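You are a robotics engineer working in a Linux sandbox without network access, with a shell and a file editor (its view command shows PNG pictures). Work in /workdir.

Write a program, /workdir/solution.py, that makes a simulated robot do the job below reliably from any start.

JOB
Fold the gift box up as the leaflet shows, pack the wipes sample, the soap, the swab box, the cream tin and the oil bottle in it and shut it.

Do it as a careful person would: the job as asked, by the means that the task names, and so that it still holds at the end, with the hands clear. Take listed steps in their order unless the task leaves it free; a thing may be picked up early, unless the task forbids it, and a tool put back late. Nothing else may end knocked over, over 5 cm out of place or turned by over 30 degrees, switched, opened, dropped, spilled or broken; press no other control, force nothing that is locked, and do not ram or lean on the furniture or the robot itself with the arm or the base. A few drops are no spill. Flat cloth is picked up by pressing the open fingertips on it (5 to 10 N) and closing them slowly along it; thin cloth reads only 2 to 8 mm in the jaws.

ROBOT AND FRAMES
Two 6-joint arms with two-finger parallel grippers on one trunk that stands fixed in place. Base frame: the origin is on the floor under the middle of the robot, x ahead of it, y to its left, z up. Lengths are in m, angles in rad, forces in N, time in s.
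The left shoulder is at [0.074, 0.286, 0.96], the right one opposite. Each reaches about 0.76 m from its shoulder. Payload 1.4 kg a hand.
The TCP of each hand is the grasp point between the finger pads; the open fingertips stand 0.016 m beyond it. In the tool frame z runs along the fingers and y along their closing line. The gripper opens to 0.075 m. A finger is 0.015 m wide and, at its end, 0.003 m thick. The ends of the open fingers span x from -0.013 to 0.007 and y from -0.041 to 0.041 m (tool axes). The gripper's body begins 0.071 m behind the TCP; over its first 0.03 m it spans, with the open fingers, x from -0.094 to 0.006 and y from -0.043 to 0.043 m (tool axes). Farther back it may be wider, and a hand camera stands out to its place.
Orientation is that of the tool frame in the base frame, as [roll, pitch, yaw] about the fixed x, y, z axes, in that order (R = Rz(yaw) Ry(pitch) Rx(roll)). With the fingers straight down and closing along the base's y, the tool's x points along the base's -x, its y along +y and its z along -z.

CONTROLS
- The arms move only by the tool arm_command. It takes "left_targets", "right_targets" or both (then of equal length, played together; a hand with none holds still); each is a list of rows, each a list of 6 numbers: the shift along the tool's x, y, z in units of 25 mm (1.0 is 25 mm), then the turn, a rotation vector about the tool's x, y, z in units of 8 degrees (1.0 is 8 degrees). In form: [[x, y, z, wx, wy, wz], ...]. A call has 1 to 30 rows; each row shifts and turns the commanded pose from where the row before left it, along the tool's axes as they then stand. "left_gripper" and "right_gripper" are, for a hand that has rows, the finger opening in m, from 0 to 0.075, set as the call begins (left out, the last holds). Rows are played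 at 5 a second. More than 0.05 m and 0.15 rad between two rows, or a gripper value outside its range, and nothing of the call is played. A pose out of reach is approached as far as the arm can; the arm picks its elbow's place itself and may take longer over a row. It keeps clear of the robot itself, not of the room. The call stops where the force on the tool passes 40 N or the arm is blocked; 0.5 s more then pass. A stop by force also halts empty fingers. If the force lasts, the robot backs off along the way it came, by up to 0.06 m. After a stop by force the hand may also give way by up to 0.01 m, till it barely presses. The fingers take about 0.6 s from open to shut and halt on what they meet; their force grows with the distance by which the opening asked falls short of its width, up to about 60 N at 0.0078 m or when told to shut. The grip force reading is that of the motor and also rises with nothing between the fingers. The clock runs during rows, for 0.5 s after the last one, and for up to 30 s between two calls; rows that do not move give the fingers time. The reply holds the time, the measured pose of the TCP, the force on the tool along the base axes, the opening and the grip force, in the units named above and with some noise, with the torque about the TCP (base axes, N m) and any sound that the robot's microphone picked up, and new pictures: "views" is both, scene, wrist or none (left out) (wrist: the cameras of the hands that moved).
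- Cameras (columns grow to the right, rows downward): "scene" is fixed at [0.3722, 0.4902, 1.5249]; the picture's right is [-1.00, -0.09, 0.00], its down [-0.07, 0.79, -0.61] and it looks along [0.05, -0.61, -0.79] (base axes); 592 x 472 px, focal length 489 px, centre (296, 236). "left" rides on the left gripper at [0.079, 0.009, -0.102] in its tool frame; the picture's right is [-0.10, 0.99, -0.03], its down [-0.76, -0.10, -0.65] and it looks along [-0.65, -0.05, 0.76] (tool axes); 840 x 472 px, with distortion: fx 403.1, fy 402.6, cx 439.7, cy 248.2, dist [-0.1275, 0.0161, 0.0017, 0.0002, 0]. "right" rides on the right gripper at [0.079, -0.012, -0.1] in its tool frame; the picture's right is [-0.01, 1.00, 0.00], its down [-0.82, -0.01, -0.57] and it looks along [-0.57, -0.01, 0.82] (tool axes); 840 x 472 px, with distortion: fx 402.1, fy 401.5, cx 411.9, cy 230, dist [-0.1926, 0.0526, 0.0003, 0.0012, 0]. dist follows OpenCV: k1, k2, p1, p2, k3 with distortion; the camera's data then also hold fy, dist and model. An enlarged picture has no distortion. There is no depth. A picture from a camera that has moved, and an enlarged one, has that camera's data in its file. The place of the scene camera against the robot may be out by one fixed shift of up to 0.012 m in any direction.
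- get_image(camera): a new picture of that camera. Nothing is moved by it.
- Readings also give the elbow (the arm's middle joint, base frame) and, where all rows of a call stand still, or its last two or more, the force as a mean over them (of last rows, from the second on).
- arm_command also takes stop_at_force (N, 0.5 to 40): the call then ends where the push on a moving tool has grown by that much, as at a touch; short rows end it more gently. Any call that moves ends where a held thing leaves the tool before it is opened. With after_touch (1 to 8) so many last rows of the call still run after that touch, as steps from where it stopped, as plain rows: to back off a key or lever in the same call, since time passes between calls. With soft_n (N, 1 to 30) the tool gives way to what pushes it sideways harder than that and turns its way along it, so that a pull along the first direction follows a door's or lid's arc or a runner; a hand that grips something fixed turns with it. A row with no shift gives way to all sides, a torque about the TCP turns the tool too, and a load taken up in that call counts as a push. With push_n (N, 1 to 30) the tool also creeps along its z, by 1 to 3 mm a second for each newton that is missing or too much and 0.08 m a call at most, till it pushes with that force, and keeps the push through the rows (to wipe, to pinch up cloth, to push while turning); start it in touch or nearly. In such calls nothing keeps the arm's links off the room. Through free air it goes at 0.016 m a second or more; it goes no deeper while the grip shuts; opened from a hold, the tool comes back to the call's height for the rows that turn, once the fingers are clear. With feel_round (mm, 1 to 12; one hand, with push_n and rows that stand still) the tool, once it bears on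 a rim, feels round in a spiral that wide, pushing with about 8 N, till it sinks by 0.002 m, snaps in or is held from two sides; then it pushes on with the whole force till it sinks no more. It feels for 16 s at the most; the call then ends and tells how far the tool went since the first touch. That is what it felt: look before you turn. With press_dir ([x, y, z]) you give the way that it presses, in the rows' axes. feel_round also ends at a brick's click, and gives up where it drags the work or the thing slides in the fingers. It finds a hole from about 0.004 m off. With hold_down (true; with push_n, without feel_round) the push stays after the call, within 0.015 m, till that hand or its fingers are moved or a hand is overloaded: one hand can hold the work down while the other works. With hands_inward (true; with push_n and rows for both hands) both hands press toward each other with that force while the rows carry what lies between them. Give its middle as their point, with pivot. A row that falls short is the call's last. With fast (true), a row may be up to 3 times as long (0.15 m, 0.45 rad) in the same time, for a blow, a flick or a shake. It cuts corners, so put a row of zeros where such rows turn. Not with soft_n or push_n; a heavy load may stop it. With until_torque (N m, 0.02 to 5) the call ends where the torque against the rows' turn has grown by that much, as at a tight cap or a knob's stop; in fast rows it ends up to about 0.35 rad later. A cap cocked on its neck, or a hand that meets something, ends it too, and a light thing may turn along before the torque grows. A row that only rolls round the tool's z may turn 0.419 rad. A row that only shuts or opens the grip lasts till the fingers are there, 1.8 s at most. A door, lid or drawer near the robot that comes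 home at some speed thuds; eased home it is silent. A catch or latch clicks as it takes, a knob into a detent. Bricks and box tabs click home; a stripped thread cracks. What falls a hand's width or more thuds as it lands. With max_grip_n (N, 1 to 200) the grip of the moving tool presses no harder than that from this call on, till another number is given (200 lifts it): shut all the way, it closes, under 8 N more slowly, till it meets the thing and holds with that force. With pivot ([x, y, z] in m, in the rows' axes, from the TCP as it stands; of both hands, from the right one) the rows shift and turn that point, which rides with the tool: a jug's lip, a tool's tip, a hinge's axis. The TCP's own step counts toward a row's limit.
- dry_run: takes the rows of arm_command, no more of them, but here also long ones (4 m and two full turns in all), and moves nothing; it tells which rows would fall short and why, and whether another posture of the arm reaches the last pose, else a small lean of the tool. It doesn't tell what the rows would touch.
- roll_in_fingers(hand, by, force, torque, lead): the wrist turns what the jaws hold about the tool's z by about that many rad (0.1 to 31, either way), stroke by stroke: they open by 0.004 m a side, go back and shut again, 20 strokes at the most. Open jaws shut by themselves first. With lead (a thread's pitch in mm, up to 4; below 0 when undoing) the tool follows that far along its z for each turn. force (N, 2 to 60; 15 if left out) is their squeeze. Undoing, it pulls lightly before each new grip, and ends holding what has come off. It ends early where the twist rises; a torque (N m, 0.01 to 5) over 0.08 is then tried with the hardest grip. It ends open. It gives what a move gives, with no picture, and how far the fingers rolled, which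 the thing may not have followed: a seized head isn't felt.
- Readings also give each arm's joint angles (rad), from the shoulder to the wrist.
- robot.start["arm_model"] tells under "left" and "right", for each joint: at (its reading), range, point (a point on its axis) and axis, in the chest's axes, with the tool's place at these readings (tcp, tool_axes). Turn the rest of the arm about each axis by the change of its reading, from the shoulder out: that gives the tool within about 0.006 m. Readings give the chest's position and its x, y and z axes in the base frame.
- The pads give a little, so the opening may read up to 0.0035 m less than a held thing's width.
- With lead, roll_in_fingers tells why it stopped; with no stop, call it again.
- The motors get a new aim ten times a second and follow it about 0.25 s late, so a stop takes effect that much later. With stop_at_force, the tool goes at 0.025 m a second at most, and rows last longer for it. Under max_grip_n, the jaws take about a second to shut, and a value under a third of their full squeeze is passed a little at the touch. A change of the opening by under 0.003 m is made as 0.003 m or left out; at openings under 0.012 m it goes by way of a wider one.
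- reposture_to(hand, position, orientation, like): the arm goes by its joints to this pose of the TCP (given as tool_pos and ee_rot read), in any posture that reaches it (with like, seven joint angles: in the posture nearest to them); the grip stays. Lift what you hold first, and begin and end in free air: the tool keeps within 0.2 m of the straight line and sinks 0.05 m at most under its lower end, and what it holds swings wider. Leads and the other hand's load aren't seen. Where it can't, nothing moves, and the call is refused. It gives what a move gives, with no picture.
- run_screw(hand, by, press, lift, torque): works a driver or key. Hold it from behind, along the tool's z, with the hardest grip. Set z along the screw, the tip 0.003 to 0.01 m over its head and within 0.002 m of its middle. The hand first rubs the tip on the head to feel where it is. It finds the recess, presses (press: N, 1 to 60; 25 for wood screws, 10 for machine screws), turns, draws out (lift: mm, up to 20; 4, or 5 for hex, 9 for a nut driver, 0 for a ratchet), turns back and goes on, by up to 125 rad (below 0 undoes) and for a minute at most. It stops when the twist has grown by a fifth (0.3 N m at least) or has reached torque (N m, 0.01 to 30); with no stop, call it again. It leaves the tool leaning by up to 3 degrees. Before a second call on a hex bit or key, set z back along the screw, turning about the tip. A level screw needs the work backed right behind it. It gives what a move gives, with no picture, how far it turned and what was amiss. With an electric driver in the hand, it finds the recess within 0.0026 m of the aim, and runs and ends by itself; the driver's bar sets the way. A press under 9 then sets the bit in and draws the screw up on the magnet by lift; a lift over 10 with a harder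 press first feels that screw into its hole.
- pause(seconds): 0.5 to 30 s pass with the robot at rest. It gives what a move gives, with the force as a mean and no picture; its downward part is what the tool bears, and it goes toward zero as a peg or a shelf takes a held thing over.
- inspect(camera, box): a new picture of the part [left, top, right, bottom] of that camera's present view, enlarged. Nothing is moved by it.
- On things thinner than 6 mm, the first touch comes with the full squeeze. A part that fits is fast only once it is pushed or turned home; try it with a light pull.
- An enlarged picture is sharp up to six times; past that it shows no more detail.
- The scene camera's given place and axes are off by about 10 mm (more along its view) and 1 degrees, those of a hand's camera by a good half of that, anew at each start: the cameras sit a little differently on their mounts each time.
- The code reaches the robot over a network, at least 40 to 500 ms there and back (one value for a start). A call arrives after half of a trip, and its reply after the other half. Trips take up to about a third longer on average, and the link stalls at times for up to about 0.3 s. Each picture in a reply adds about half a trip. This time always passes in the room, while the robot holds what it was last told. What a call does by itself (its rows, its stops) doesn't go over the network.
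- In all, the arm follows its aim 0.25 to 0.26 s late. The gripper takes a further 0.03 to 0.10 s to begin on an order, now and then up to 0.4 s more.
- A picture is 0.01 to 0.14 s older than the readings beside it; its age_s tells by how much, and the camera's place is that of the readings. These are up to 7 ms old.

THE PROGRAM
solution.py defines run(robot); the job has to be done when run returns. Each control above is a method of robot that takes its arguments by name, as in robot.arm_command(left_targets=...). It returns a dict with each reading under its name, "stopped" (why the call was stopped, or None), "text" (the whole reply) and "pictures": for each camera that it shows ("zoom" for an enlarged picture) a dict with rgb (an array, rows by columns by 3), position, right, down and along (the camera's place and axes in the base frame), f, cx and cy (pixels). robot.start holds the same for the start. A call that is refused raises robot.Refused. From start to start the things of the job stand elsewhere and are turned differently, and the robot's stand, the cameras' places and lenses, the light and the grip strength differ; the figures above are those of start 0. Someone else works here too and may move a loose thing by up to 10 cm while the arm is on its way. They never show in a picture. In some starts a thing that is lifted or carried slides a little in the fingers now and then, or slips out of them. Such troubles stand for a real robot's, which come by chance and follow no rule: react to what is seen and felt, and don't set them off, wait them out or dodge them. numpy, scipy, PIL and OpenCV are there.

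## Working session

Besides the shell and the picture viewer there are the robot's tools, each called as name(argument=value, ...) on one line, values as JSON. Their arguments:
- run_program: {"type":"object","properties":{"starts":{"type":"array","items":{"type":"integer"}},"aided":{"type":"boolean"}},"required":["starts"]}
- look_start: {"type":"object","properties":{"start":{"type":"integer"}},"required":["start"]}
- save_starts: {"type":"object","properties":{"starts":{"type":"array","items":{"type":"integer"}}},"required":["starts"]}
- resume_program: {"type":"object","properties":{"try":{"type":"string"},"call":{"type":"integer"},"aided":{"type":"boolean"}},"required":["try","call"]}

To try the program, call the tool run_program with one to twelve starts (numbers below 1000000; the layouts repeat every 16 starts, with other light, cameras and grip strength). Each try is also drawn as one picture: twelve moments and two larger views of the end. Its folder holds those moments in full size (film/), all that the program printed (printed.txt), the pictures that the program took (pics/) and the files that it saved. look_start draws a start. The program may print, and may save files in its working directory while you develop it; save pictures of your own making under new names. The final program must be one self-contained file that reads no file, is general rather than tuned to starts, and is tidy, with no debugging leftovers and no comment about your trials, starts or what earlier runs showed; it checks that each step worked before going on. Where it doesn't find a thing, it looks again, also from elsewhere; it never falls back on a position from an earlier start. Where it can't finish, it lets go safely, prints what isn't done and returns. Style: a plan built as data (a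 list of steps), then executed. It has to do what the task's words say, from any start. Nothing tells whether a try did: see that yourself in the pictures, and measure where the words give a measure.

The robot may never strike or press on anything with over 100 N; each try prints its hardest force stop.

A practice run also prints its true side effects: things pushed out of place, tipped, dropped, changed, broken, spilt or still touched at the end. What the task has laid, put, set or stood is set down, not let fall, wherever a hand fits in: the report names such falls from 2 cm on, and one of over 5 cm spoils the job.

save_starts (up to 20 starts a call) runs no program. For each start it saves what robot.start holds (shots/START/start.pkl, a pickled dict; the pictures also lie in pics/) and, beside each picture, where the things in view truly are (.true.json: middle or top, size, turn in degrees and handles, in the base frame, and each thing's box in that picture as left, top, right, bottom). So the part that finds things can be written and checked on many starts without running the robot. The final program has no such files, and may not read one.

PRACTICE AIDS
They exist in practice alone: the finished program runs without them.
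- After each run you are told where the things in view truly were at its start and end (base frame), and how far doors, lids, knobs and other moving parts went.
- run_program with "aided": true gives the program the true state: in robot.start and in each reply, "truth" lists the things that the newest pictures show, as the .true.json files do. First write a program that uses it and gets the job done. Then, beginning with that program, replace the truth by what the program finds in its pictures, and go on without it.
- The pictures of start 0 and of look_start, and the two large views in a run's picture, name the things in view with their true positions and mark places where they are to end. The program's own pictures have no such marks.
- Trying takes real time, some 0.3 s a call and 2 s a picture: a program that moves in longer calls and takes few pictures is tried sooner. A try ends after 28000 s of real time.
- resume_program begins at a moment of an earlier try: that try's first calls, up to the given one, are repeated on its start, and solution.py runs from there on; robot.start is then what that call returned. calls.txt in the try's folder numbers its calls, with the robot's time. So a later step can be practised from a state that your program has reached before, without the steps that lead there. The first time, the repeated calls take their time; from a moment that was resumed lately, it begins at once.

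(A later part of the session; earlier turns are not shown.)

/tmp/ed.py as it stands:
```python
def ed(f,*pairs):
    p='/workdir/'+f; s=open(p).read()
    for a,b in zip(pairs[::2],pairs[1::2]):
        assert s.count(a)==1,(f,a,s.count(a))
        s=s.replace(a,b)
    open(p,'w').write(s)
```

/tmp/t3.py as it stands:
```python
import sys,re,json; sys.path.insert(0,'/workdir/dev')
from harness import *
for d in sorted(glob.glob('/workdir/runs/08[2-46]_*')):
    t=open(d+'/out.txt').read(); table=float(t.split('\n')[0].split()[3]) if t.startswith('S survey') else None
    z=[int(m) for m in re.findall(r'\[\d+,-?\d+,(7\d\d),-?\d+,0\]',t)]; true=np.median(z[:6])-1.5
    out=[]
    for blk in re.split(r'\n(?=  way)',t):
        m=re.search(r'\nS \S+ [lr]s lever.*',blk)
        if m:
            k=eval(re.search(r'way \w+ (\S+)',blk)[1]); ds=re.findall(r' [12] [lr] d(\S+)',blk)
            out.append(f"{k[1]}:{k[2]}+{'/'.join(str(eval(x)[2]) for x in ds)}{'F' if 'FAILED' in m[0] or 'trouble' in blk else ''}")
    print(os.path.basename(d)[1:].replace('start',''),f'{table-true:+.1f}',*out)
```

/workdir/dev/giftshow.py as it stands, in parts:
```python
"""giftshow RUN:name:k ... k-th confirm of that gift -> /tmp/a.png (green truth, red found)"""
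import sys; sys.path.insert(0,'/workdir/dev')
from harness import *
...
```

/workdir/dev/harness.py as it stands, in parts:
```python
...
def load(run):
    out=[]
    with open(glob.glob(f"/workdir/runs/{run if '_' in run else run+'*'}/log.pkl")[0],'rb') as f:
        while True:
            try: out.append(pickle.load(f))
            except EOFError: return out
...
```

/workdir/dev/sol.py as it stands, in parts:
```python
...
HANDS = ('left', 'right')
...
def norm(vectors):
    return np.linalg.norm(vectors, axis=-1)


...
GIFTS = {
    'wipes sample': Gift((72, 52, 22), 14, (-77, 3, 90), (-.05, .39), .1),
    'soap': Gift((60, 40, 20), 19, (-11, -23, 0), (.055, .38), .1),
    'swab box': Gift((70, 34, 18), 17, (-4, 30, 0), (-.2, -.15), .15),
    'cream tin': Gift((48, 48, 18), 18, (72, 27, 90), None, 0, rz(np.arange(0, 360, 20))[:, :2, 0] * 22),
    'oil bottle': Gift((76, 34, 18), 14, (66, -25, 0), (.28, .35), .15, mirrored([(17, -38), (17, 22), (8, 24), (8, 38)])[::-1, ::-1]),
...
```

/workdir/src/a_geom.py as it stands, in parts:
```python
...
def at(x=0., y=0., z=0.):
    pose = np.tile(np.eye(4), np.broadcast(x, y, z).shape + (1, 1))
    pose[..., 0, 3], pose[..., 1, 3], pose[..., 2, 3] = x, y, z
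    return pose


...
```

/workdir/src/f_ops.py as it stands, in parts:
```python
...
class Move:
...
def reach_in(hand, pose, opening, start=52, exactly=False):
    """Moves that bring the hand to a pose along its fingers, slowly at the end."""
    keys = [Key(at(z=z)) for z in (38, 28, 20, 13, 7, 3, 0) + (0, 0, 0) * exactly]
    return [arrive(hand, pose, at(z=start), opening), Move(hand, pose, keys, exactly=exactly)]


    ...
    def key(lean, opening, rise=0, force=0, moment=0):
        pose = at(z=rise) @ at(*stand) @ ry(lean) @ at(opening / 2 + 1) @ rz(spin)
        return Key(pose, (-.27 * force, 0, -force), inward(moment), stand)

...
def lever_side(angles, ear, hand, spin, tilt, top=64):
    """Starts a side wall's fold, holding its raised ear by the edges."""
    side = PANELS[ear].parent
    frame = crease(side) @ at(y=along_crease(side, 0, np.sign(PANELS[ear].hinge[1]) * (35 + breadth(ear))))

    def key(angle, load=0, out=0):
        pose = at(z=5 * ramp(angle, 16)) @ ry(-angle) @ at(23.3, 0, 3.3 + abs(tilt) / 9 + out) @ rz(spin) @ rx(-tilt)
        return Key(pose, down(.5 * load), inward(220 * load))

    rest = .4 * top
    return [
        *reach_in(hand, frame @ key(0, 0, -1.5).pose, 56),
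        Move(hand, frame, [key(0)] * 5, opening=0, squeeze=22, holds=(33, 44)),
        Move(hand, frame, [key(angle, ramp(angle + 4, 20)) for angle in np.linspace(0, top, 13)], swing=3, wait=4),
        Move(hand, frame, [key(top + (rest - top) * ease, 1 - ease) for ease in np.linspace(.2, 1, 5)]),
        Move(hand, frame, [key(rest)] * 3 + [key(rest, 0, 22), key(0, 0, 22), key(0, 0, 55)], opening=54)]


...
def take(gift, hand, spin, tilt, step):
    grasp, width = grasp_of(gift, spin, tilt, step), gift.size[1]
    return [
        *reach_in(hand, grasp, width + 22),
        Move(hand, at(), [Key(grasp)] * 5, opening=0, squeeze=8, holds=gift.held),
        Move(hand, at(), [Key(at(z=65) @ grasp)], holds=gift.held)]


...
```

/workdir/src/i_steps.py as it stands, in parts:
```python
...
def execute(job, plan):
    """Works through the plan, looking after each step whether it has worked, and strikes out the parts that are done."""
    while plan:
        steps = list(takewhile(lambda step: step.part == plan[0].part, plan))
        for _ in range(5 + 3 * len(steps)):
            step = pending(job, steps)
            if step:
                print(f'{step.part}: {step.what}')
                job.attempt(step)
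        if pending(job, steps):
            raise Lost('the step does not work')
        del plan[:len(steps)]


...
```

```bash
cd /workdir && sed -i "s/table=float(t.split.*$/table=float(re.search(r'S survey \\\\S+ (\\\\S+)',t)[1])/" /tmp/t3.py && python3 /tmp/t3.py 2>&1 | tail -26 | paste - - ; sed -n '/^def calibrate/,/^def /p' src/*.py
```

```text
82_47 -3.2 87:5+3/2 87:6+2/1	82_73 +nan
83_34 -3.2 -93:5+4/1 87:3+3/1	83_37 +0.9 87:3+4/1 -93:6+1/0
83_39 +0.5 87:5+2/0 87:5+2/1	83_40 -2.8 -93:6+2/3 -93:5+3/0
83_44 -0.3 87:5+1/1 87:5+1/1	83_48 -0.7 87:6+2/0 87:6+2/2
83_52 +1.1 87:5+F 87:5+2/0 -93:5+3/1	83_89 -0.3 -93:3+3/1 87:6+2/0F
84_105 +1.0 87:5+3/0 -93:6+0/-1	84_42 -1.1 87:3+5/2 87:6+1/0
84_43 -0.9 -93:3+3/1 -93:3+4/1	84_49 -2.0 87:3+4/2 87:6+1/0
84_51 -2.1 87:3+3/1 87:5+2/0	84_61 +5.4 -93:3+2/0 -93:3+4/1
84_64 +0.1 87:6+2/-1 87:6+4/0	84_68 +0.2 -93:5+3/0 -93:3+4/2
86_50 -3.0 -93:5+4/1 87:5+1/0	86_53 -0.2 -93:3+5/0 87:3+2/0
86_54 +3.2 87:3+5/0 87:3+3/0	86_55 +0.9 87:5+2/2F 87:5+4/1F 87:5+2/1F 87:5+3/2F 87:5+3/0F 87:5+3/3F 87:5+1/2F 87:5+3/2F 87:5+3/0 87:5+4/1
86_56 -4.0 -93:6+2/1 -93:5+3/2	86_58 -1.1 -93:6+4/1F 87:6+0/-1
86_62 -2.7 -93:3+1/1 -93:3+3/1	86_67 -3.3 87:3+4/1 87:5+1/0
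def calibrate(arms, sightings, place, height):
    """Fits the arms' errors, the blank's place and the table's height to (view, pose, covariance)s."""
    play = np.diag([.8, .8, .8, .15, .15, .15]) ** 2
    stacks, tips = {}, {}
    for hand in HANDS:
        own = [(view.read, view.given, inv(pose), inv(np.linalg.cholesky(covariance + play)))
               for view, pose, covariance in sightings if view.hand == hand]
        if own:
            stacks[hand] = [np.array(column) for column in zip(*own)]
            views = [view for view, _, _ in sightings if view.hand == hand]
            tips[hand] = views[0], find_fingertips(views)

    def misfit(values):
        blank = at(*(place[:2] + values[36:38]), height + values[39]) @ rz(place[2] + values[38])
        parts = [values[36:] / 30]
        for hand, errors in zip(HANDS, values[:36].reshape(2, 18)):
            arms[hand].errors = errors * Arm.ERROR_SPREAD
            parts.append(errors)
            if hand in stacks:
                read, given, seen, weight = stacks[hand]
                off = to_vector(seen @ inv(blank) @ arms[hand].true_camera(read, given))
                parts.append((weight @ off[..., None]).ravel())
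                view, pixels = tips[hand]
                camera = inv(view.read) @ view.given @ from_vector(arms[hand].errors[12:])
                parts.append(np.nan_to_num(view.project(OPEN_TIPS, camera) - pixels).ravel())
        return np.concatenate(parts)

    values = least_squares(misfit, np.zeros(40), loss='soft_l1', f_scale=2, max_nfev=25).x
    misfit(values)
    return place + values[36:39], height + values[39]
# ---------------------------------------------------------------- the room

FINGER_HEIGHTS, FINGER_THICKNESS = [0, 12, 25, 42, 68], [2.5, 3.7, 5, 10, 22]
TALLEST = 320


def finger_width(height):
```

```bash
cd /workdir && cat > /tmp/e3.py <<'E'
import sys; sys.path.insert(0,'/workdir/dev')
from ed import ed
ed('src/f_ops.py','at(23.3, 0, 3.3 + abs(tilt) / 9 + out)','at(23.3, 0, 2.8 + abs(tilt) / 20 + out)','key(0, 0, -1.5).pose','key(0, 0, -2.5).pose',
'*reach_in(hand, grasp, width + 22),','*reach_in(hand, grasp, width + 22, exactly=True),')
ed('src/i_steps.py','range(5 + 3 * len(steps))','range(8 + 3 * len(steps))')
E
python3 /tmp/e3.py; dev/build; cat src/a_geom.py; sed -n '75,$p' src/c_box.py; cat src/d_view.py
```

```text
"""Folds the gift box, packs the five gifts into it and shuts it.

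Lengths are in mm, angles in degrees, forces in N and moments in N mm. Poses are 4 x 4 matrices;
most functions also take stacks of them.
"""
import re
from contextlib import suppress
from dataclasses import dataclass, replace
from functools import partial
from itertools import product, takewhile

import cv2
import numpy as np
from scipy.optimize import least_squares
from scipy.sparse import csr_matrix
from scipy.sparse.csgraph import dijkstra
from scipy.spatial.transform import Rotation

HANDS = ('left', 'right')
SPINS, ALL_SPINS = (0, 180), (0, 90, 180, 270)
OTHER = {'left': 'right', 'right': 'left'}


class Mishap(Exception):
    """A step went wrong, and may be tried again."""


class OutOfReach(Mishap):
    """An arm could not follow its path."""


class Lost(Exception):
    """The job cannot go on."""


class NoRoom(Mishap):
    """No place of the box allows a step."""


# ---------------------------------------------------------------- poses

def at(x=0., y=0., z=0.):
    pose = np.tile(np.eye(4), np.broadcast(x, y, z).shape + (1, 1))
    pose[..., 0, 3], pose[..., 1, 3], pose[..., 2, 3] = x, y, z
    return pose


def cos(angle):
    return np.cos(np.radians(angle))


def sin(angle):
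    return np.sin(np.radians(angle))


def atan2(y, x):
    return np.degrees(np.arctan2(y, x))


def wrap(angle):
    return (angle + 180) % 360 - 180


def turn(axis, angle):
    i, j = (axis + 1) % 3, (axis + 2) % 3
    pose = np.tile(np.eye(4), np.shape(angle) + (1, 1))
    pose[..., i, i] = pose[..., j, j] = cos(angle)
    pose[..., j, i] = sin(angle)
    pose[..., i, j] = -pose[..., j, i]
    return pose


def rx(angle):
    return turn(0, angle)


def ry(angle):
    return turn(1, angle)


def rz(angle):
    return turn(2, angle)


def inv(pose):
    return np.linalg.inv(pose)


def norm(vectors):
    return np.linalg.norm(vectors, axis=-1)


def carry(pose, points):
    """The points (n x 3) as the pose places them."""
    return np.asarray(points, float) @ np.swapaxes(pose[..., :3, :3], -1, -2) + pose[..., None, :3, 3]


def from_vector(vector):
    """The pose given by a shift and a rotation vector."""
    pose = at(*vector[:3])
    pose[:3, :3] = cv2.Rodrigues(np.radians(vector[3:]))[0]
    return pose


def to_vector(pose):
    return np.concatenate([pose[..., :3, 3], Rotation.from_matrix(pose[..., :3, :3]).as_rotvec(degrees=True)], -1)


def place_of(pose):
    """The x, y and yaw of a pose on the table."""
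    return np.r_[pose[:2, 3], atan2(pose[1, 0], pose[0, 0])]


def blend(start, end, share):
    return start @ from_vector(to_vector(inv(start) @ end) * share)


def in_batches(function, stack):
    """The function's values for a tall stack, worked out in little memory."""
    return np.concatenate([function(stack[first:first + 500]) for first in range(0, len(stack), 500)] + [[]])
    for start, end in zip(outline, np.roll(outline, -1, 0)):
        length = norm(end - start)
        if length > 2.5 * margin:
            dx, dy = (end - start) / length
            for run in np.linspace(margin, length - margin, int(length / spacing) + 2):
                points.append([start[0] + dx * run, start[1] + dy * run, 0])
                normals.append([dy, -dx, 0])
    return np.array(points), np.array(normals)


def bounds(outline):
    """For each edge of a convex outline, the row that gives with (x, y, 1) how far a point lies outside it."""
    edges = np.roll(outline, -1, 0) - outline
    normals = np.c_[edges[:, 1], -edges[:, 0]] / norm(edges)[:, None]
    return np.c_[normals, -(outline * normals).sum(1)]


def spread_over(outline, spacing):
    grid = np.array(list(product(range(-170, 170, spacing), range(-160, 270, spacing), [0])))
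    return np.r_[along_edges(outline, spacing, .1)[0], grid[((grid + [0, 0, 1]) @ bounds(outline).T < -4).all(1)]]


PANEL_CORNERS = np.array([[(*panel.outline[min(i, len(panel.outline) - 1)], 0) for i in range(7)] for panel in PANELS.values()])
PANEL_POINTS = {name: spread_over(panel.outline, 14) for name, panel in PANELS.items()}


def box_points(angles, names=PANELS):
    frames = panel_frames(angles)
    return np.concatenate([carry(frames[name], PANEL_POINTS[name]) for name in names])


def placed_panels(box, angles):
    """The frames of all panels, stacked along the third last axis."""
    return np.stack([box @ frame for frame in panel_frames(angles).values()], -3)


def behind_panels(eye, points, frames):
    """Which of the points the panels, placed by their frames, hide from the eye."""
    corners, normals = carry(frames, PANEL_CORNERS) - eye, frames[:, None, :3, 2]
    heights = (normals * corners[:, :1]).sum(-1, keepdims=True)
    sides = np.cross(np.roll(corners, -1, 1), corners)
    planes = np.float32(np.concatenate([sides, -normals], 1) * np.sign(heights))
    outside = (planes.reshape(-1, 3) @ np.float32(points - eye).T).reshape(*planes.shape[:2], len(points))
    outside[:, -1] += np.abs(heights[:, 0]) + .2
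    return outside.max(1).min(0) <= 0


def hangs_on(name, root):
    return name is not None and (name == root or hangs_on(PANELS[name].parent, root))
# ---------------------------------------------------------------- pictures

def sample(image, pixels, outside=np.nan):
    if not pixels.size:
        return np.zeros(pixels.shape[:-1] + image.shape[2:])
    flat = np.nan_to_num(pixels, nan=-9).reshape(-1, pixels.shape[-2], 2).astype(np.float32)
    values = cv2.remap(image, flat, None, cv2.INTER_LINEAR, borderValue=(outside,) * 3)
    return values.reshape(pixels.shape[:-1] + image.shape[2:])


class View:
    """A picture with its camera. `given` is the pose that came with it, `pose` the corrected one."""

    def __init__(self, picture, hand=None, read=None, opening=75, other_arm=None):
        self.hand, self.read, self.opening, self.other_arm = hand, read, opening, other_arm
        self.rgb = np.asarray(picture['rgb'], np.uint8)
        self.given = at(*np.multiply(picture['position'], 1000))
        axes = np.array([picture['right'], picture['down'], picture['along']]).T
        self.given[:3, :3] = Rotation.from_matrix(axes).as_matrix()
        self.pose = self.given
        self.focal = np.array([picture['f'], picture.get('fy', picture['f'])])
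        self.centre = np.array([picture['cx'], picture['cy']]) - .5
        self.distortion = np.array(picture.get('dist', np.zeros(5)), float)

    def project(self, points, pose=None):
        """Pixels of the points; NaN for those that the lens does not cover."""
        pose = self.pose if pose is None else pose
        local = (points - pose[:3, 3]) @ pose[:3, :3]
        depth = np.where(local[..., 2] > norm(local[..., :2]) / 1.7, local[..., 2], np.nan)
        x, y = local[..., 0] / depth, local[..., 1] / depth
        k1, k2, p1, p2, k3 = self.distortion
        r2 = x * x + y * y
        gain = 1 + r2 * (k1 + r2 * (k2 + r2 * k3))
        bent = [x * gain + 2 * p1 * x * y + p2 * (r2 + 2 * x * x), y * gain + p1 * (r2 + 2 * y * y) + 2 * p2 * x * y]
        return np.stack(bent, -1) * self.focal + self.centre

    def log_colours(self, blur=.8):
        return np.log(cv2.GaussianBlur(self.rgb.astype(np.float32), (0, 0), blur) + 25)

    def pinkness(self):
        return self.log_colours() @ np.float32([1, -2, 1])

    def brightness(self):
        return self.log_colours().mean(2)


# The table is mapped in square cells.
CELL = 5
MAP_CORNER = np.array([-50, -650])
MAP_XY = MAP_CORNER + CELL * np.stack(np.meshgrid(np.arange(200), np.arange(290), indexing='ij'), -1)


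def disc(radius):
    return cv2.getStructuringElement(cv2.MORPH_ELLIPSE, (2 * round(radius) + 1,) * 2)


def cells_of(points):
    cells = np.clip(np.rint((points[..., :2] - MAP_CORNER) / CELL).astype(int), 0, np.array(MAP_XY.shape[:2]) - 1)
    return cells[..., 0], cells[..., 1]


def from_above(view, image, height, grid=MAP_XY):
    """The image as it falls on a grid's cells at that height."""
    return sample(image, view.project(np.dstack([grid, np.full(grid.shape[:2], height)])))


def edges_of(image, faint):
    """For each cell, a complex number: near 1 in size on an edge that is more than faint, at twice the angle of its normal."""
    squares = np.nan_to_num(np.atleast_3d((np.gradient(image, axis=0) + 1j * np.gradient(image, axis=1)) ** 2).sum(2))
    return squares / (np.abs(squares) + faint ** 2)


def best_match(votes, edges, grid, outline, yaws, rim):
    """The x, y and yaw at which an outline follows the edges, with high votes inside and low ones round it, and how well."""
    cell = grid[1, 0, 0] - grid[0, 0, 0]
    half, best = int((norm(outline).max() + rim) / cell) + 2, (np.zeros(3), 0)
    for yaw in yaws:
        corners = np.rint(8 * (outline @ rz(yaw)[:2, :2].T / cell + half)).astype(np.int32)
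        inside = cv2.blur(cv2.fillPoly(np.zeros((2 * half + 1,) * 2, np.float32), [corners[:, ::-1]], 1, shift=3), (3, 3))
        around, border = cv2.dilate(inside, disc(rim / cell)) - inside, edges_of(inside, .3)
        border /= np.abs(border).sum()
        match = sum(cv2.filter2D(np.float32(image), -1, np.float32(stencil), borderType=cv2.BORDER_CONSTANT) for image, stencil in (
            (votes / 4, inside / inside.sum() - around / around.sum()), (edges.real / 2, border.real), (edges.imag / 2, border.imag)))
        if match.max() > best[1]:
            best = np.r_[grid.reshape(-1, 2)[match.argmax()], yaw].astype(float), match.max()
    return best


def camera_on_blank(view, guess, least=30):
    """The camera's pose in the frame of the flat blank and its covariance, or None unless that many points of its outline fit."""
    points, normals = along_edges(BLANK, 5, 2)
    points[:, 2] = 2 * HALF_BOARD
    pink, bright, pose = view.pinkness(), view.brightness(), guess
    for reach in (40, 30, 20, 12, 8, 5, 4):
        pixels = view.project(points, pose)
        way = view.project(points + np.cross([0, 0, 1], normals), pose) - pixels
        out = np.c_[-way[:, 1], way[:, 0]] / norm(way)[:, None]
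        steps = np.arange(-reach - 3, reach + 3.1, .25)
        values = sample(pink, pixels[:, None] + out[:, None] * steps[:, None])
        drop = np.nan_to_num(sum(values[:, 12 - k:len(steps) - 12 - k] - values[:, 12 + k:len(steps) - 12 + k]
                                 for k in (3, 6, 9)) / 3)
        edge = pixels + out * steps[12 + drop.argmax(1), None]
        good = (drop.max(1) > .1) & (sample(bright, edge + out * 12) > sample(bright, edge - out * 4) - .55)
        if good.sum() < 50:
            return None

        def misfit(change):
            found = np.nan_to_num(view.project(points[good], pose @ from_vector(change)) - edge[good])
            return np.r_[(found * out[good]).sum(1), change * .03]

        fit = least_squares(misfit, np.zeros(6), loss='cauchy', f_scale=reach / 6, max_nfev=15)
        pose = pose @ from_vector(fit.x)
    shown = sample(unmasked(view), view.project(points, pose), 0) * ~behind_robot(view, carry(view.pose @ inv(pose), points))
    if np.median(np.abs(fit.fun)) > .7 or shown[good] @ (np.abs(fit.fun[:-6]) < 1.5) < max(.66 * shown.sum(), least):
        return None
    return pose, inv(fit.jac.T @ fit.jac) * 1.5 ** 2


OPEN_TIPS = np.array([[-38.7, 6, 0], [38.7, 6, 0]])


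def find_fingertips(views):
    """The pixels of the two open fingertips in these pictures of one hand camera; NaN where unclear."""
    tips = np.full((2, 2), np.nan)
    for i, (u, v) in enumerate(np.rint(np.nan_to_num(views[0].project(OPEN_TIPS, inv(views[0].read) @ views[0].given)))):
        patches = [cv2.getRectSubPix(view.rgb, (120, 110), (u - .5, v + 4.5)).mean(2) for view in views]
        patch = cv2.GaussianBlur(np.median([patch / patch.mean() for patch in patches], 0), (0, 0), .7)
        level, _ = cv2.threshold(np.uint8(patch / patch.max() * 255), 0, 1, cv2.THRESH_OTSU)
        _, labels = cv2.connectedComponents(np.uint8(patch / patch.max() * 255 <= level))
        if len(views) > 2 and labels[-1].any():
            rows, columns = np.nonzero(labels == np.bincount(labels[-1][labels[-1] > 0]).argmax())
            top = rows < rows.min() + 4
            if rows.min() > 2 and 12 < top.sum() < 50:
                tips[i] = u - 60 + columns[top].mean(), v - 50 + rows.min() - .5
    return tips


def calibrate(arms, sightings, place, height):
    """Fits the arms' errors, the blank's place and the table's height to (view, pose, covariance)s."""
    play = np.diag([.8, .8, .8, .15, .15, .15]) ** 2
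    stacks, tips = {}, {}
    for hand in HANDS:
        own = [(view.read, view.given, inv(pose), inv(np.linalg.cholesky(covariance + play)))
               for view, pose, covariance in sightings if view.hand == hand]
        if own:
            stacks[hand] = [np.array(column) for column in zip(*own)]
            views = [view for view, _, _ in sightings if view.hand == hand]
            tips[hand] = views[0], find_fingertips(views)

    def misfit(values):
        blank = at(*(place[:2] + values[36:38]), height + values[39]) @ rz(place[2] + values[38])
        parts = [values[36:] / 30]
        for hand, errors in zip(HANDS, values[:36].reshape(2, 18)):
            arms[hand].errors = errors * Arm.ERROR_SPREAD
            parts.append(errors)
            if hand in stacks:
                read, given, seen, weight = stacks[hand]
                off = to_vector(seen @ inv(blank) @ arms[hand].true_camera(read, given))
                parts.append((weight @ off[..., None]).ravel())
                view, pixels = tips[hand]
                camera = inv(view.read) @ view.given @ from_vector(arms[hand].errors[12:])
                parts.append(np.nan_to_num(view.project(OPEN_TIPS, camera) - pixels).ravel())
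        return np.concatenate(parts)

    values = least_squares(misfit, np.zeros(40), loss='soft_l1', f_scale=2, max_nfev=25).x
    misfit(values)
    return place + values[36:39], height + values[39]
```

```bash
cd /workdir && cat src/e_room.py src/ef_track.py; python3 -m pyflakes dev/sol.py 2>&1 | head; awk '{ if (length($0)>140) c++; if (length($0)>120) d++; if (length($0)>m) m=length($0)} END {print c,d,m,NR}' dev/sol.py
```

```text
# ---------------------------------------------------------------- the room

FINGER_HEIGHTS, FINGER_THICKNESS = [0, 12, 25, 42, 68], [2.5, 3.7, 5, 10, 22]
TALLEST = 320


def finger_width(height):
    return 12 + .91 * height


def hand_points(opening):
    """Points on the hull of the hand."""
    fingers = [(side * min(43, opening / 2 + thickness), 6 - share * finger_width(z), z)
               for z, thickness in zip(FINGER_HEIGHTS, FINGER_THICKNESS) for side in (-1, 1) for share in (0, .5, 1)]
    return np.array([*fingers, *product((-43, 0, 43), (-94, -44, 6), (87, 125)),
                     *product((-30, 30), (-74, -14), (165, 215)), *product((-18, 18), (65, 100), (108, 140))])


def grown(image, margin):
    return cv2.dilate(image.astype(np.float32), disc(margin / CELL))


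def stamp(image, points, value):
    corners = np.rint((points[:, :2] - MAP_CORNER)[:, ::-1] / CELL).astype(np.int32)
    return cv2.fillPoly(image, [corners], float(value))


def empty_map():
    return np.zeros(MAP_XY.shape[:2], np.float32)


def marked(points):
    mask = empty_map() > 0
    mask[cells_of(points)] = True
    return mask


def distance_to(mask):
    return np.minimum(cv2.distanceTransform(np.uint8(~mask), cv2.DIST_L2, 3), 99) * CELL


class Relief:
    """Tells how far points are from the things that stand on the table."""

    def __init__(self, table, heights):
        beside = np.array([distance_to(heights > z) for z in range(0, 400, 10)]) ** 2
        squares = np.minimum(beside, 80 ** 2)
        for layers in range(1, 9):
            np.minimum(squares[layers:], beside[:-layers] + (10 * layers - 10) ** 2, out=squares[layers:])
        self.table, self.gaps = table, np.sqrt(squares)

    def gap(self, points):
        layer = np.clip((points[..., 2] - self.table) // 10, 0, len(self.gaps) - 1).astype(int)
        return self.gaps[(layer, *cells_of(points))]


def in_sight(view, hand_poses, points):
    """Which of the points the hand camera of this view would show, clear of the open fingers."""
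    local = carry(inv(hand_poses), points)
    camera = inv(view.read) @ view.given
    return sample(unmasked(view), view.project(local, camera), 0) > .5


def unmasked(view):
    """An image that is 0 where a hand camera sees its own hand."""
    mask = np.ones(view.rgb.shape[:2], np.float32)
    fingers = [[(side * (view.opening / 2 + x), y, z) for z, thickness in ((-5, 3), (42, 10), (68, 22), (85, 24))
                for x in (-5, thickness + 5) for y in (10, 2 - finger_width(z))] for side in (-1, 1)]
    for part in (*fingers, list(product((-45, 0, 45), (-30, -10, 10), (64, 75)))):
        pixels = view.project(np.array(part), inv(view.read) @ view.given)
        cv2.fillConvexPoly(mask, cv2.convexHull(pixels[~np.isnan(pixels[:, 0])].astype(np.int32)), 0)
    return mask


def tints(view, blur=.8):
    """An image of red less green, green less blue and brightness. The camera's own fingers tell its cast, and are NaN."""
    image, hand = view.log_colours(blur) @ np.float32([[1, 0, 1 / 3], [-1, 1, 1 / 3], [0, -1, 1 / 3]]), unmasked(view) == 0
    image[..., :2] -= np.median(image[hand & (image[..., 2] <= np.median(image[hand, 2])), :2], 0) - [.02, .01]
    image[hand] = np.nan
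    return image


def behind_trunk(camera, points):
    """Which of the points the robot's trunk hides from a camera at this place."""
    hidden = np.zeros(points.shape[:-1], bool)
    for height in (825, 890):
        cross = points + (camera - points) * ((height - points[..., 2:]) / (camera[2] - points[..., 2:]))
        hidden |= (cross[..., 0] < 180) & (np.abs(cross[..., 1]) < 390) & (camera[2] > height)
    return hidden


def shadowed(camera, points, balls):
    """Which of the points an arm hides from a camera at this place."""
    rays = (points - camera) / norm(points - camera)[:, None]
    along = (balls - camera) @ rays.T
    aside = np.sqrt(np.maximum(norm(balls - camera)[..., None] ** 2 - along ** 2, 0))
    return ((aside < BALL_RADII[:, None] + 15) & (along > 0) & (along < norm(points - camera))).any(-2)


def behind_robot(view, points):
    return behind_trunk(view.pose[:3, 3], points) | shadowed(view.pose[:3, 3], points, view.other_arm)


def shrunk(mask, margin):
    return grown(~mask, margin) == 0


def cast_down(view, points, table):
    """Where the view shows these points against the table."""
    eye = view.pose[:3, 3]
    return eye + (points - eye) * (eye[2] - table) / (eye[2] - points[..., 2:])


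BLIND, BARE, DARK, TAKEN = range(4)


def table_votes(view, table, known, bodies):
    """What the view shows on each cell; it is BARE with the colour of the known cells, or behind one of the bodies."""
    seen = from_above(view, tints(view, 1.5), table)
    shown = ~np.isnan(seen[..., 0])
    shown[shown] = ~behind_robot(view, np.c_[MAP_XY[shown], np.full(shown.sum(), table)])
    if (shown & known).sum() < 150:
        return empty_map() + BLIND
    seen -= np.median(seen[shown & known], 0)
    covered = empty_map()
    for points in bodies:
        stamp(covered, cv2.convexHull(np.float32(cast_down(view, points, table)[:, :2]))[:, 0], 1)
    alike = (norm(seen[..., :2]) < .06) & (seen[..., 2] < .22)
    return np.select([~shown, grown(covered, 10) > 0, seen[..., 2] < -.45, alike], [BLIND, BARE, DARK, BARE], TAKEN)


def table_top(edges, gains, middle):
    """The table's cells and its yaw; its front and its right end are drawn along the edges and round the most gain."""
    best = -np.inf,
    for yaw in np.arange(-45, 45, .5):
        depth, run = np.moveaxis(np.clip((MAP_XY - middle) @ rz(yaw)[:2, :2] // CELL + 200, 0, 399).astype(int), -1, 0)
        facing, gain = (np.bincount((400 * depth + run).ravel(), values.ravel(), 400 ** 2).reshape(400, 400)[260::-1, 300::-1]
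                        for values in (edges.real * cos(2 * yaw) + edges.imag * sin(2 * yaw), gains))
        sums = (facing.cumsum(1) - facing.cumsum(0) + gain.cumsum(0).cumsum(1) / 150)[72:, 130:]
        if sums.max() > best[0]:
            front, end = np.subtract([188, 170], np.unravel_index(sums.argmax(), sums.shape))
            best = sums.max(), (depth > front) & (run > end), yaw
    return best[1:]


def leaning_board(cells):
    """The heights over these cells of a board that leans back from their longest straight front edge."""
    depths = MAP_XY[cells] @ rz(np.arange(-45, 46, 3))[:, :2, 0].T
    depths -= np.percentile(depths, 1, 0)
    return np.clip(45 + 2.5 * depths[:, (depths < 15).sum(0).argmax()], 45, TALLEST)


def map_room(views, table, blank, bodies):
    """How far each cell lies within the table, and how tall things other than the bodies stand on it."""
    votes = np.array([table_votes(view, table, grown(blank, 45) > grown(blank, 15), bodies) for view in views])
    looks, covered = (votes != BLIND).sum(0), grown(blank, 10) > 0
    bare = grown(shrunk((votes == BARE).sum(0) > .4 * looks, 5), 5) > 0
    in_shade = ((votes == DARK).sum(0) > .3 * looks) & (MAP_XY[..., 0] < 280)
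    edges = sum(edges_of(from_above(view, view.log_colours(1.5), table), .05) * shrunk(vote != BLIND, 10)
                for view, vote in zip(views, votes)) * ~covered / (looks + 1)
    top, yaw = table_top(edges, np.select([covered | (looks == 0), bare, in_shade], [0, 1, -.4], -1.5), MAP_XY[covered].mean(0))
    support, leftward = distance_to(~top) - distance_to(top), MAP_XY @ rz(yaw)[:2, 1]
    for points in bodies:
        in_shade |= distance_to(marked(points)) < 42
    things = grown(shrunk((support > 20) & ~bare & ~covered & ~in_shade & (looks > 0), 5), 5) > 0
    heights = things * np.minimum(support + 10, TALLEST)
    for height in (200, 140, 100, 60, 35):
        seen_through = empty_map()
        for view, vote in zip(views, votes):
            if view.pose[2, 3] > table + height + 30:
                ground = cast_down(view, np.dstack([MAP_XY, empty_map() + table + height]), table)
                seen_through += (bare & (vote == BARE))[cells_of(ground)]
        heights[(heights > height) & (seen_through > 0)] = height
    count, labels, stats, _ = cv2.connectedComponentsWithStats(np.uint8(things))
    for label in range(1, count):
        if stats[label, cv2.CC_STAT_AREA] * CELL ** 2 > 12000 and MAP_XY[labels == label, 0].mean() > 480:
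            large = np.maximum.accumulate(labels == label, 0)
            leaflet = large & (leftward < leftward[top].min() + 540)
            heights[large] = TALLEST
            if leaflet.sum() * CELL ** 2 > 30000:
                heights[leaflet] = leaning_board(leaflet)
    heights = np.maximum(heights, 95 * (top & (leftward > leftward[covered].max() + 105)))
    heights[(looks == 0) & (MAP_XY[..., 0] > 260) & top & ~covered] = 170
    return support, heights


def card_level(view):
    """An image that is above 0 on the pink card and below it on most else; NaN on the camera's own fingers."""
    if view.hand:
        return tints(view) @ np.float32([1, -1, 0]) - .15
    pink, levels = view.pinkness(), np.arange(-.3, .65, .02)
    counts = np.convolve(np.histogram(pink[::3, ::3], levels)[0], np.hanning(9), 'same')
    return pink - np.float32(levels[(counts[:-19] * (counts[19:] + 300)).argmax()] + .21)


def find_blank(views, table):
    """Rough x, y and yaw of the flat blank, and how well it matches. Dark things may stand in front of it."""
    votes = []
    for view in views:
        card, light = (from_above(view, image, table) for image in (card_level(view), view.brightness()))
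        lit = light > np.nanpercentile(np.append(light, 0), 80) - .55
        votes.append(np.nan_to_num(np.clip(card / .1, -1, 1)) * (lit | (card > .1)))
    votes = np.sum(votes, 0) / np.maximum(np.abs(votes).sum(0), 1)
    return best_match(2 * votes, 0 * votes, MAP_XY, BLANK, range(-180, 180, 3), 20)
# ---------------------------------------------------------------- the folded box in pictures
# A state of the box is its x, y and yaw, then the angles of its panels.

def make_edges():
    """Points along the cut edges and creases: their panel, the panel beyond or else -1, their place and outward normal."""
    columns = []
    for i, (name, panel) in enumerate(PANELS.items()):
        points, normals = along_edges(panel.outline, 9, 2.5)
        beyond = np.full(len(points), -1)
        for j, (key, other) in enumerate(PANELS.items()):
            if other.parent == name or key == panel.parent:
                beyond[((points + normals + [0, 0, 1]) @ bounds(other.outline).T < 0).all(1)] = j
        points[(points[:, 1] < -157) & (np.abs(np.abs(points[:, 0]) - 67) < 17), 1] = BLANK[:, 1].min()
        columns.append([column[beyond < i] for column in (np.full(len(points), i), beyond, points, normals)])
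    return [np.concatenate(column) for column in zip(*columns)]


EDGE_PANELS, EDGE_BEYOND, EDGE_POINTS, EDGE_NORMALS = make_edges()


def edge_points(frames):
    own = frames[..., EDGE_PANELS, :3, :]
    return own[..., 0] * EDGE_POINTS[:, :1] + own[..., 1] * EDGE_POINTS[:, 1:2] + own[..., 3]


@dataclass
class Edges:
    """The edge points in sight. `clarity` tells how clear an edge shows at each of some `steps` across it from the `pixels`."""
    chosen: np.ndarray
    pixels: np.ndarray
    steps: np.ndarray
    weights: np.ndarray
    clarity: np.ndarray

    @property
    def cut(self):
        return EDGE_BEYOND[self.chosen] < 0

    @property
    def backing(self):
        return np.clip(self.clarity.max(1) / .35 - 1.1, -1, 1)


class Sight:
    """Compares a view with the box, wherever its panels are placed."""

    def __init__(self, view, probes):
        self.view, self.eye, self.shift = view, view.pose[:3, 3], np.zeros(2)
        self.image = np.dstack([card_level(view), view.brightness()])
        votes = np.clip(sample(cv2.blur(self.image[..., 0], (3, 3)), view.project(probes)) / .08, -1, 1)
        shown = ~np.isnan(votes) & ~behind_robot(view, probes)
        self.probes, self.votes = self.eye + 9 * (probes[shown] - self.eye), votes[shown]

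    def overlap(self, frames):
        return self.votes @ behind_panels(self.eye, self.probes, frames)

    def edges(self, frames, reach):
        points = edge_points(frames)
        chosen = np.flatnonzero(~behind_panels(self.eye, points, frames) & ~behind_robot(self.view, points))
        points, own, cut = points[chosen], frames[EDGE_PANELS[chosen], :3], EDGE_BEYOND[chosen] < 0
        normals = (own[..., :3] * EDGE_NORMALS[chosen, None]).sum(2)
        ups, distances = np.array([own[..., 2], frames[EDGE_BEYOND[chosen], :3, 2] * ~cut[:, None]]), norm(self.eye - points)
        facing = ((self.eye - points) * ups).sum(2) / distances
        rounding = facing[0] * facing[1] < 0
        face_shown = np.clip((np.abs(facing[0]) - .07) / .1, ~cut, 1)
        cut_shown = np.clip(((self.eye - points) * normals).sum(1) / distances / .3 - 1, 0, cut)
        points = points + HALF_BOARD * (np.sign(facing)[..., None] * ups).sum(0) * np.where(cut, 1, .8 * ~rounding)[:, None]
        pixels, ahead = self.view.project(np.array([points, points + np.cross(ups[0], normals)]))
        lengths, scales = norm(ahead - pixels), self.view.focal[0] / distances
        out = (ahead - pixels)[:, ::-1] * [-1, 1] * (np.sign(facing[0]) / lengths)[:, None]
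        pixels, steps = pixels + self.shift + out * (HALF_BOARD * scales * rounding)[:, None], out * np.maximum(.7 * scales, 1)[:, None]
        card, light = sample(self.image, pixels[:, None] + steps[:, None] * np.arange(-reach - 2, reach + 3)[:, None]).T
        drop, change = card[:-4] + card[1:-3] - card[3:-1] - card[4:], np.abs(light[1:-3] - light[3:-1])
        on_card = np.clip(np.minimum(card[:-4], card[4:]) / .1, 0, 1)
        clarity = (np.maximum(drop, drop * (face_shown - 1)) / .5 + np.minimum(change / .25, .8) * on_card * (1 - .5 * cut_shown)).T
        weights = np.minimum(lengths, 1.3) * np.maximum(face_shown, .6 * cut_shown)
        good = ~np.isnan(clarity).any(1) & ((ups[0] * ups[1]).sum(1) < cos(25))
        return Edges(*(column[good] for column in (chosen, pixels, steps, weights, clarity)))

    def match(self, frames):
        """Grows with the card that is covered and the edges that are met, each once; edges that are missing lower it."""
        edges = self.edges(frames, 2)
        gains = edges.weights * edges.backing
        patches = np.int32(np.abs(edges.pixels + edges.steps * (edges.clarity.argmax(1)[:, None] - 2)) // 12 @ [1, 100])
        return (.3 * self.overlap(frames) + np.minimum(np.bincount(patches, np.maximum(gains, 0)), 1).sum()
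                + np.minimum(gains, 0) @ np.where(edges.cut, 1, .3))


SHIFTS = np.pad(sorted(product((0, -1, 1), (0, -1, 1), (0, -.4, .4)), key=norm), ((0, 0), (0, len(FLAT))))
KIN = np.array([[any(hangs_on(name, root) and hangs_on(other, root) for root in FLAT) for name in FLAT] for other in FLAT])


class BoxFit:
    """Seeks the state of the box that agrees with some views, beginning at likely ones, of which the first is the likeliest."""

    def __init__(self, views, table, likely, chance, scatter=35):
        self.table, self.likely = table, np.array(likely)
        self.worked = np.ptp(self.likely, axis=0)[3:] > 0
        self.spreads = np.r_[20, 20, 10, np.select([self.worked, KIN @ self.worked], [6, 2.5], .8)]
        probes = chance.normal(chance.choice(edge_points(self.frames(self.likely)).reshape(-1, 3), 2500), scatter)
        self.sights = [Sight(view, probes) for view in views]

    def frames(self, states):
        x, y, yaw, *angles = np.moveaxis(states, -1, 0)
        return placed_panels(at(x, y, self.table) @ rz(yaw), dict(zip(FLAT, angles)))

    def surprise(self, states):
        return np.abs(states - np.clip(states, self.likely.min(0), self.likely.max(0)))[..., 3:]

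    def rating(self, states, measure=Sight.match):
        doubt = np.minimum(self.surprise(states), 15) @ self.spreads[3:] ** -.7 + np.abs(states - self.likely[0])[:, 3:].sum(1) / 20
        return [sum(measure(sight, frames) for sight in self.sights) for frames in self.frames(states)] - doubt

    def slid(self, state):
        """The state, slid to where the box covers most card."""
        for step in (24, 8, 3):
            for _ in range(8):
                best = self.rating(state + step * SHIFTS, Sight.overlap).argmax()
                state = state + step * SHIFTS[best]
                if not best:
                    break
        return state

    def swung(self, state, index):
        """The state with one of its angles at its best."""
        states = np.tile(state, (47, 1))
        states[:, index] = (state[index] + 2) % 3 - 2 + 3 * np.arange(len(states))
        return states[self.rating(states).argmax()]

    def polished(self, state):
        """The state whose edges lie best on those seen, and the spreads that are left. Each view may shift a little."""
        start, count, views = state, len(state), len(self.sights)
        stiffness = np.r_[self.spreads + np.r_[0, 0, 0, self.surprise(state) / 4], [2.5] * 2 * views] ** -2.
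        for sight in self.sights:
            sight.shift = np.zeros(2)
        for reach in (8, 5, 3):
            frames = self.frames(state + .1 * np.eye(count + 1, count, -1))
            points, across, columns = edge_points(frames), np.arange(-reach, reach + 1), []
            for sight, own in zip(self.sights, np.eye(views)):
                edges = sight.edges(frames[0], reach)
                peak = (edges.clarity * (1 - .4 * (across / reach) ** 2)).argmax(1)
                around = edges.clarity ** 2 * (np.abs(across - across[peak, None]) < 2) + 1e-9
                out = edges.steps / norm(edges.steps)[:, None] ** 2
                moved = (sight.view.project(points[:, edges.chosen]) * out).sum(-1)
                columns.append((np.c_[np.nan_to_num(10 * (moved[1:] - moved[0]).T), np.kron(own, out)], around @ across / around.sum(1),
                                edges.weights * np.clip(edges.clarity.max(1) - .3, 0, .7)))
            rows, offsets, weights = map(np.concatenate, zip(*columns))
            change, back = np.zeros(len(stiffness)), np.concatenate([start - state, *(-sight.shift for sight in self.sights)])
            for scale in reach / np.arange(1, 5):
                weighted = rows.T * weights / (1 + ((offsets - rows @ change) / scale) ** 2) / 3
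                covariance = inv(weighted @ rows + np.diag(stiffness))
                change = covariance @ (weighted @ offsets + stiffness * back)
            state = state + change[:count]
            for sight, shift in zip(self.sights, change[count:].reshape(-1, 2)):
                sight.shift += shift
        return state, np.sqrt(np.diag(covariance)[:count])

    def edges(self, state):
        return [sight.edges(self.frames(state), 2) for sight in self.sights]

    def doubtful(self, state):
        """The panels whose cut edges are partly not to be seen where they should be."""
        balance = sum(np.bincount(EDGE_PANELS[edges.chosen], edges.weights * edges.cut * (edges.backing - .3), len(PANELS))
                      for edges in self.edges(state))
        return [name for name, value in zip(PANELS, balance) if value < -2]

    def agreement(self, state):
        """1 where all edges in sight are to be seen, -1 where none are."""
        weights, backing = map(np.concatenate, zip(*(
            (edges.weights * np.where(edges.cut, 1, .3), edges.backing) for edges in self.edges(state))))
        return weights @ backing / (weights.sum() + 3)

    def settled(self, state):
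        """The rating, the state and its spreads, once no panel swings to a better angle."""
        state, spreads = self.polished(self.slid(state))
        for _ in range(3):
            former, doubtful = state, self.doubtful(state)
            for i, name in enumerate(FLAT):
                if self.worked[i] or any(hangs_on(other, name) for other in doubtful):
                    state = self.swung(state, 3 + i)
            state, spreads = self.polished(self.slid(state) if np.abs(state - former).max() > 10 else state)
            if np.abs(state - former).max() < 3:
                break
        return self.rating(state[None])[0], state, spreads

    def best(self):
        """How well the best state agrees with the views, that state, and whether all in it is plain to see and no surprise."""
        _, state, _ = max(map(self.settled, np.unique(self.likely, axis=0)), key=lambda found: found[0])
        state, spreads = self.polished(state)
        return self.agreement(state), state, self.surprise(state).max() < 9 and not self.doubtful(state) and min(spreads[3:][self.worked], default=0) < 3

    def roughly(self):
        """The place, far around the likely ones and at any yaw, where the box covers most card."""
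        moves = np.pad(list(product(range(-160, 161, 40), range(-160, 161, 40), range(-180, 180, 20))), ((0, 0), (0, len(FLAT))))
        states = self.likely.mean(0) + moves
        states = np.array([self.slid(state) for state in states[np.argsort(-self.rating(states, Sight.overlap))[:10]]])
        return states[self.rating(states, Sight.overlap).argmax(), :3]
python3.13: No module named pyflakes
11 106 153 2405
```

```bash
cd /workdir && cat dev/moved.py | head -20; grep -A2 "box has been moved" runs/07[5-9]*/out.txt runs/08*/out.txt | grep -v "^--" | grep "S " | cut -c6-110 | head -30; cat > /tmp/t4.py <<'E'
import sys,re,json; sys.path.insert(0,'/workdir/dev')
from harness import *
for d in sorted(glob.glob('/workdir/runs/08[2-46]_*')+glob.glob('/workdir/runs/07[458]_*')):
    run=os.path.basename(d); L=load(run); last={}; out=[]
    lowest={}
    for e in L:
        r=e['r']
        for t in r.get('truth') or []:
            n=t['name']
            if n in GIFTS or n=='gift box':
                c=np.array(t['centre'])*1000
                if n in last and norm(c-last[n][0])>25 and min(lowest.get(n,999),*[norm(np.array(r.get(h+'_tool_pos',[9,9,9]))*1000-c) if n in GIFTS else (r.get(h+'_tool_pos',[9,9,9])[2]*1000-c[2])/2 for h in HANDS])>42: out.append((n[:5],last[n][1],e['n'],int(norm(c-last[n][0]))))
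                last[n]=c,e['n']; lowest[n]=999
        if 'left_tool_pos' in r:
            for n in last:
                c=last[n][0]
                lowest[n]=min(lowest[n],*[norm(np.array(r[h+'_tool_pos'])*1000-c) if n in GIFTS else (r[h+'_tool_pos'][2]*1000-c[2])/2 for h in HANDS])
    if out: print(run,out)
E
python3 /tmp/t4.py
```

```text
"""moved REGEX RUN..: calls at which things moved"""
import sys; sys.path.insert(0,'/workdir/dev')
from harness import *
for run in sys.argv[2:]:
    last=[]
    for e in load(run):
        for t in e['r'].get('truth') or []:
            if re.search(sys.argv[1],t['name']) and 'centre' in t:
                c=np.array(t['centre'])*1000; o=min([o for o in last if o[0]==t['name'] and (norm(o[2]-c)<70 or t['name'] in GIFTS)],key=lambda o:norm(o[2]-c),default=None)
                if o is None: last.append([t['name'],e['n'],c,t['yaw']]); continue
                if norm(c-o[2])>3: print(run,t['name'],o[1],e['n'],I(o[2]),o[3],I(c),t['yaw'])
                o[1:]=e['n'],c,t['yaw']
082_start36/out.txt-S 936-962 lid shut [337,154,177]  FAILED
082_start36/out.txt-S 962-973 lid shut [339,153,177]  FAILED
082_start36/out.txt-S 973-984 lid shut [338,152,176]  FAILED
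082_start36/out.txt-S 984-997 lid shut [339,154,177]  FAILED
082_start36/out.txt-S 997-1008 lid shut [339,153,177]  FAILED
083_start37/out.txt-S 899-925 lid shut [339,118,-169]  FAILED
083_start52/out.txt-S 186-219 rs bend [354,244,76]  FAILED
083_start52/out.txt-S 234-247 rs lever [353,244,76]  FAILED
084_start49/out.txt-S 933-944 lid shut [411,125,-172]  FAILED
074_start15 [('oil b', 158, 159, 36), ('oil b', 362, 363, 34), ('cream', 847, 848, 32), ('oil b', 847, 848, 36)]
074_start5 [('gift ', 233, 234, 121)]
074_start6 [('swab ', 348, 349, 25)]
074_start8 [('gift ', 546, 547, 731)]
075_start22 [('wipes', 626, 627, 137), ('swab ', 662, 663, 60), ('cream', 669, 670, 79), ('wipes', 694, 695, 29), ('soap', 694, 695, 34), ('swab ', 694, 695, 39), ('cream', 694, 695, 47), ('wipes', 726, 727, 60), ('soap', 726, 727, 32), ('swab ', 726, 727, 26)]
075_start25 [('wipes', 617, 618, 29)]
075_start29 [('wipes', 515, 516, 77), ('wipes', 612, 613, 39), ('soap', 612, 613, 32), ('swab ', 612, 613, 48), ('cream', 612, 613, 60), ('wipes', 636, 637, 82), ('soap', 636, 637, 47), ('cream', 636, 637, 68), ('wipes', 661, 662, 240), ('soap', 661, 662, 165), ('swab ', 661, 662, 204), ('cream', 661, 662, 182), ('oil b', 661, 662, 120)]
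078_start16 [('wipes', 763, 764, 53), ('soap', 763, 764, 57), ('swab ', 763, 764, 41), ('swab ', 828, 829, 25)]
078_start18 [('soap', 352, 353, 98), ('wipes', 793, 794, 28), ('swab ', 793, 794, 29), ('wipes', 843, 844, 78), ('soap', 843, 844, 78), ('swab ', 843, 844, 78), ('cream', 843, 844, 78), ('oil b', 843, 844, 78)]
078_start21 [('wipes', 867, 868, 210), ('soap', 867, 868, 176), ('swab ', 867, 868, 174), ('cream', 867, 868, 138), ('oil b', 867, 868, 141)]
078_start23 [('wipes', 790, 791, 35), ('wipes', 885, 886, 87), ('soap', 885, 886, 53), ('swab ', 885, 886, 33), ('oil b', 885, 886, 36)]
078_start24 [('wipes', 841, 842, 30), ('wipes', 842, 843, 25), ('wipes', 911, 912, 28), ('soap', 911, 912, 49), ('swab ', 911, 912, 55)]
078_start28 [('wipes', 868, 869, 29), ('soap', 868, 869, 27), ('swab ', 868, 869, 40), ('wipes', 920, 921, 97), ('soap', 920, 921, 88), ('swab ', 920, 921, 67), ('cream', 920, 921, 43), ('oil b', 920, 921, 71)]
082_start33 [('wipes', 841, 842, 47), ('wipes', 890, 891, 78), ('soap', 890, 891, 74), ('swab ', 890, 891, 83), ('wipes', 939, 940, 85), ('soap', 939, 940, 43), ('swab ', 939, 940, 52), ('cream', 939, 940, 44)]
082_start35 [('wipes', 786, 787, 121), ('soap', 786, 787, 121), ('swab ', 786, 787, 69)]
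082_start36 [('soap', 187, 188, 54), ('wipes', 941, 942, 115), ('soap', 941, 942, 138), ('swab ', 941, 942, 131), ('cream', 941, 942, 156), ('oil b', 941, 942, 161)]
082_start38 [('wipes', 847, 848, 121), ('soap', 865, 866, 64), ('oil b', 923, 924, 63), ('wipes', 938, 939, 77), ('soap', 938, 939, 54), ('swab ', 938, 939, 62), ('cream', 938, 939, 46), ('oil b', 938, 939, 35)]
082_start45 [('oil b', 379, 380, 54), ('wipes', 922, 923, 54), ('soap', 922, 923, 92), ('swab ', 922, 923, 94), ('cream', 922, 923, 134), ('oil b', 922, 923, 133)]
082_start47 [('cream', 890, 891, 35), ('oil b', 890, 891, 38)]
083_start34 [('wipes', 917, 918, 25), ('cream', 917, 918, 31), ('oil b', 917, 918, 37)]
083_start37 [('wipes', 831, 832, 59), ('soap', 831, 832, 60), ('swab ', 831, 832, 60), ('oil b', 864, 865, 58), ('wipes', 904, 905, 111), ('soap', 904, 905, 75), ('swab ', 904, 905, 85), ('cream', 904, 905, 57), ('oil b', 904, 905, 41)]
083_start39 [('wipes', 971, 972, 29), ('soap', 971, 972, 30), ('cream', 971, 972, 25), ('oil b', 971, 972, 32)]
083_start40 [('wipes', 830, 831, 60), ('wipes', 861, 862, 31), ('wipes', 898, 899, 63), ('soap', 898, 899, 87), ('swab ', 898, 899, 69)]
083_start44 [('wipes', 797, 798, 76), ('soap', 797, 798, 35), ('cream', 797, 798, 95), ('oil b', 797, 798, 98)]
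083_start48 [('wipes', 884, 885, 30), ('swab ', 884, 885, 33), ('wipes', 933, 934, 28)]
084_start105 [('oil b', 440, 441, 93)]
084_start42 [('wipes', 732, 733, 68), ('soap', 732, 733, 66), ('swab ', 732, 733, 48)]
084_start43 [('wipes', 850, 851, 64), ('soap', 850, 851, 81), ('swab ', 850, 851, 70)]
084_start49 [('wipes', 810, 811, 90), ('wipes', 861, 862, 106), ('soap', 861, 862, 77), ('swab ', 861, 862, 46), ('wipes', 894, 895, 25), ('swab ', 894, 895, 27), ('cream', 894, 895, 71)]
084_start51 [('oil b', 882, 883, 31), ('cream', 936, 937, 26), ('oil b', 936, 937, 26)]
084_start61 [('cream', 844, 845, 28), ('wipes', 859, 860, 67), ('soap', 859, 860, 62), ('swab ', 859, 860, 44), ('cream', 859, 860, 42), ('wipes', 893, 894, 142), ('soap', 893, 894, 89), ('swab ', 893, 894, 84), ('cream', 893, 894, 32), ('oil b', 893, 894, 30)]
084_start64 [('wipes', 798, 799, 110), ('soap', 798, 799, 98), ('swab ', 798, 799, 63)]
086_start50 [('wipes', 870, 871, 33), ('soap', 870, 871, 26), ('oil b', 870, 871, 29)]
086_start53 [('wipes', 846, 847, 179), ('soap', 846, 847, 144), ('swab ', 846, 847, 147), ('cream', 846, 847, 110), ('oil b', 846, 847, 107)]
086_start54 [('wipes', 769, 770, 144), ('oil b', 838, 839, 52), ('oil b', 839, 840, 326), ('wipes', 856, 857, 58), ('swab ', 856, 857, 58), ('cream', 856, 857, 94), ('oil b', 856, 857, 75)]
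086_start55 [('wipes', 981, 982, 100), ('soap', 981, 982, 62), ('swab ', 981, 982, 36), ('cream', 981, 982, 28), ('oil b', 981, 982, 46)]
086_start56 [('wipes', 845, 846, 47), ('soap', 845, 846, 39)]
086_start58 [('wipes', 770, 771, 98), ('soap', 770, 771, 104), ('swab ', 770, 771, 78)]
086_start62 [('cream', 909, 910, 25), ('oil b', 909, 910, 27)]
086_start67 [('wipes', 810, 811, 39), ('soap', 810, 811, 33), ('oil b', 810, 811, 33)]
```

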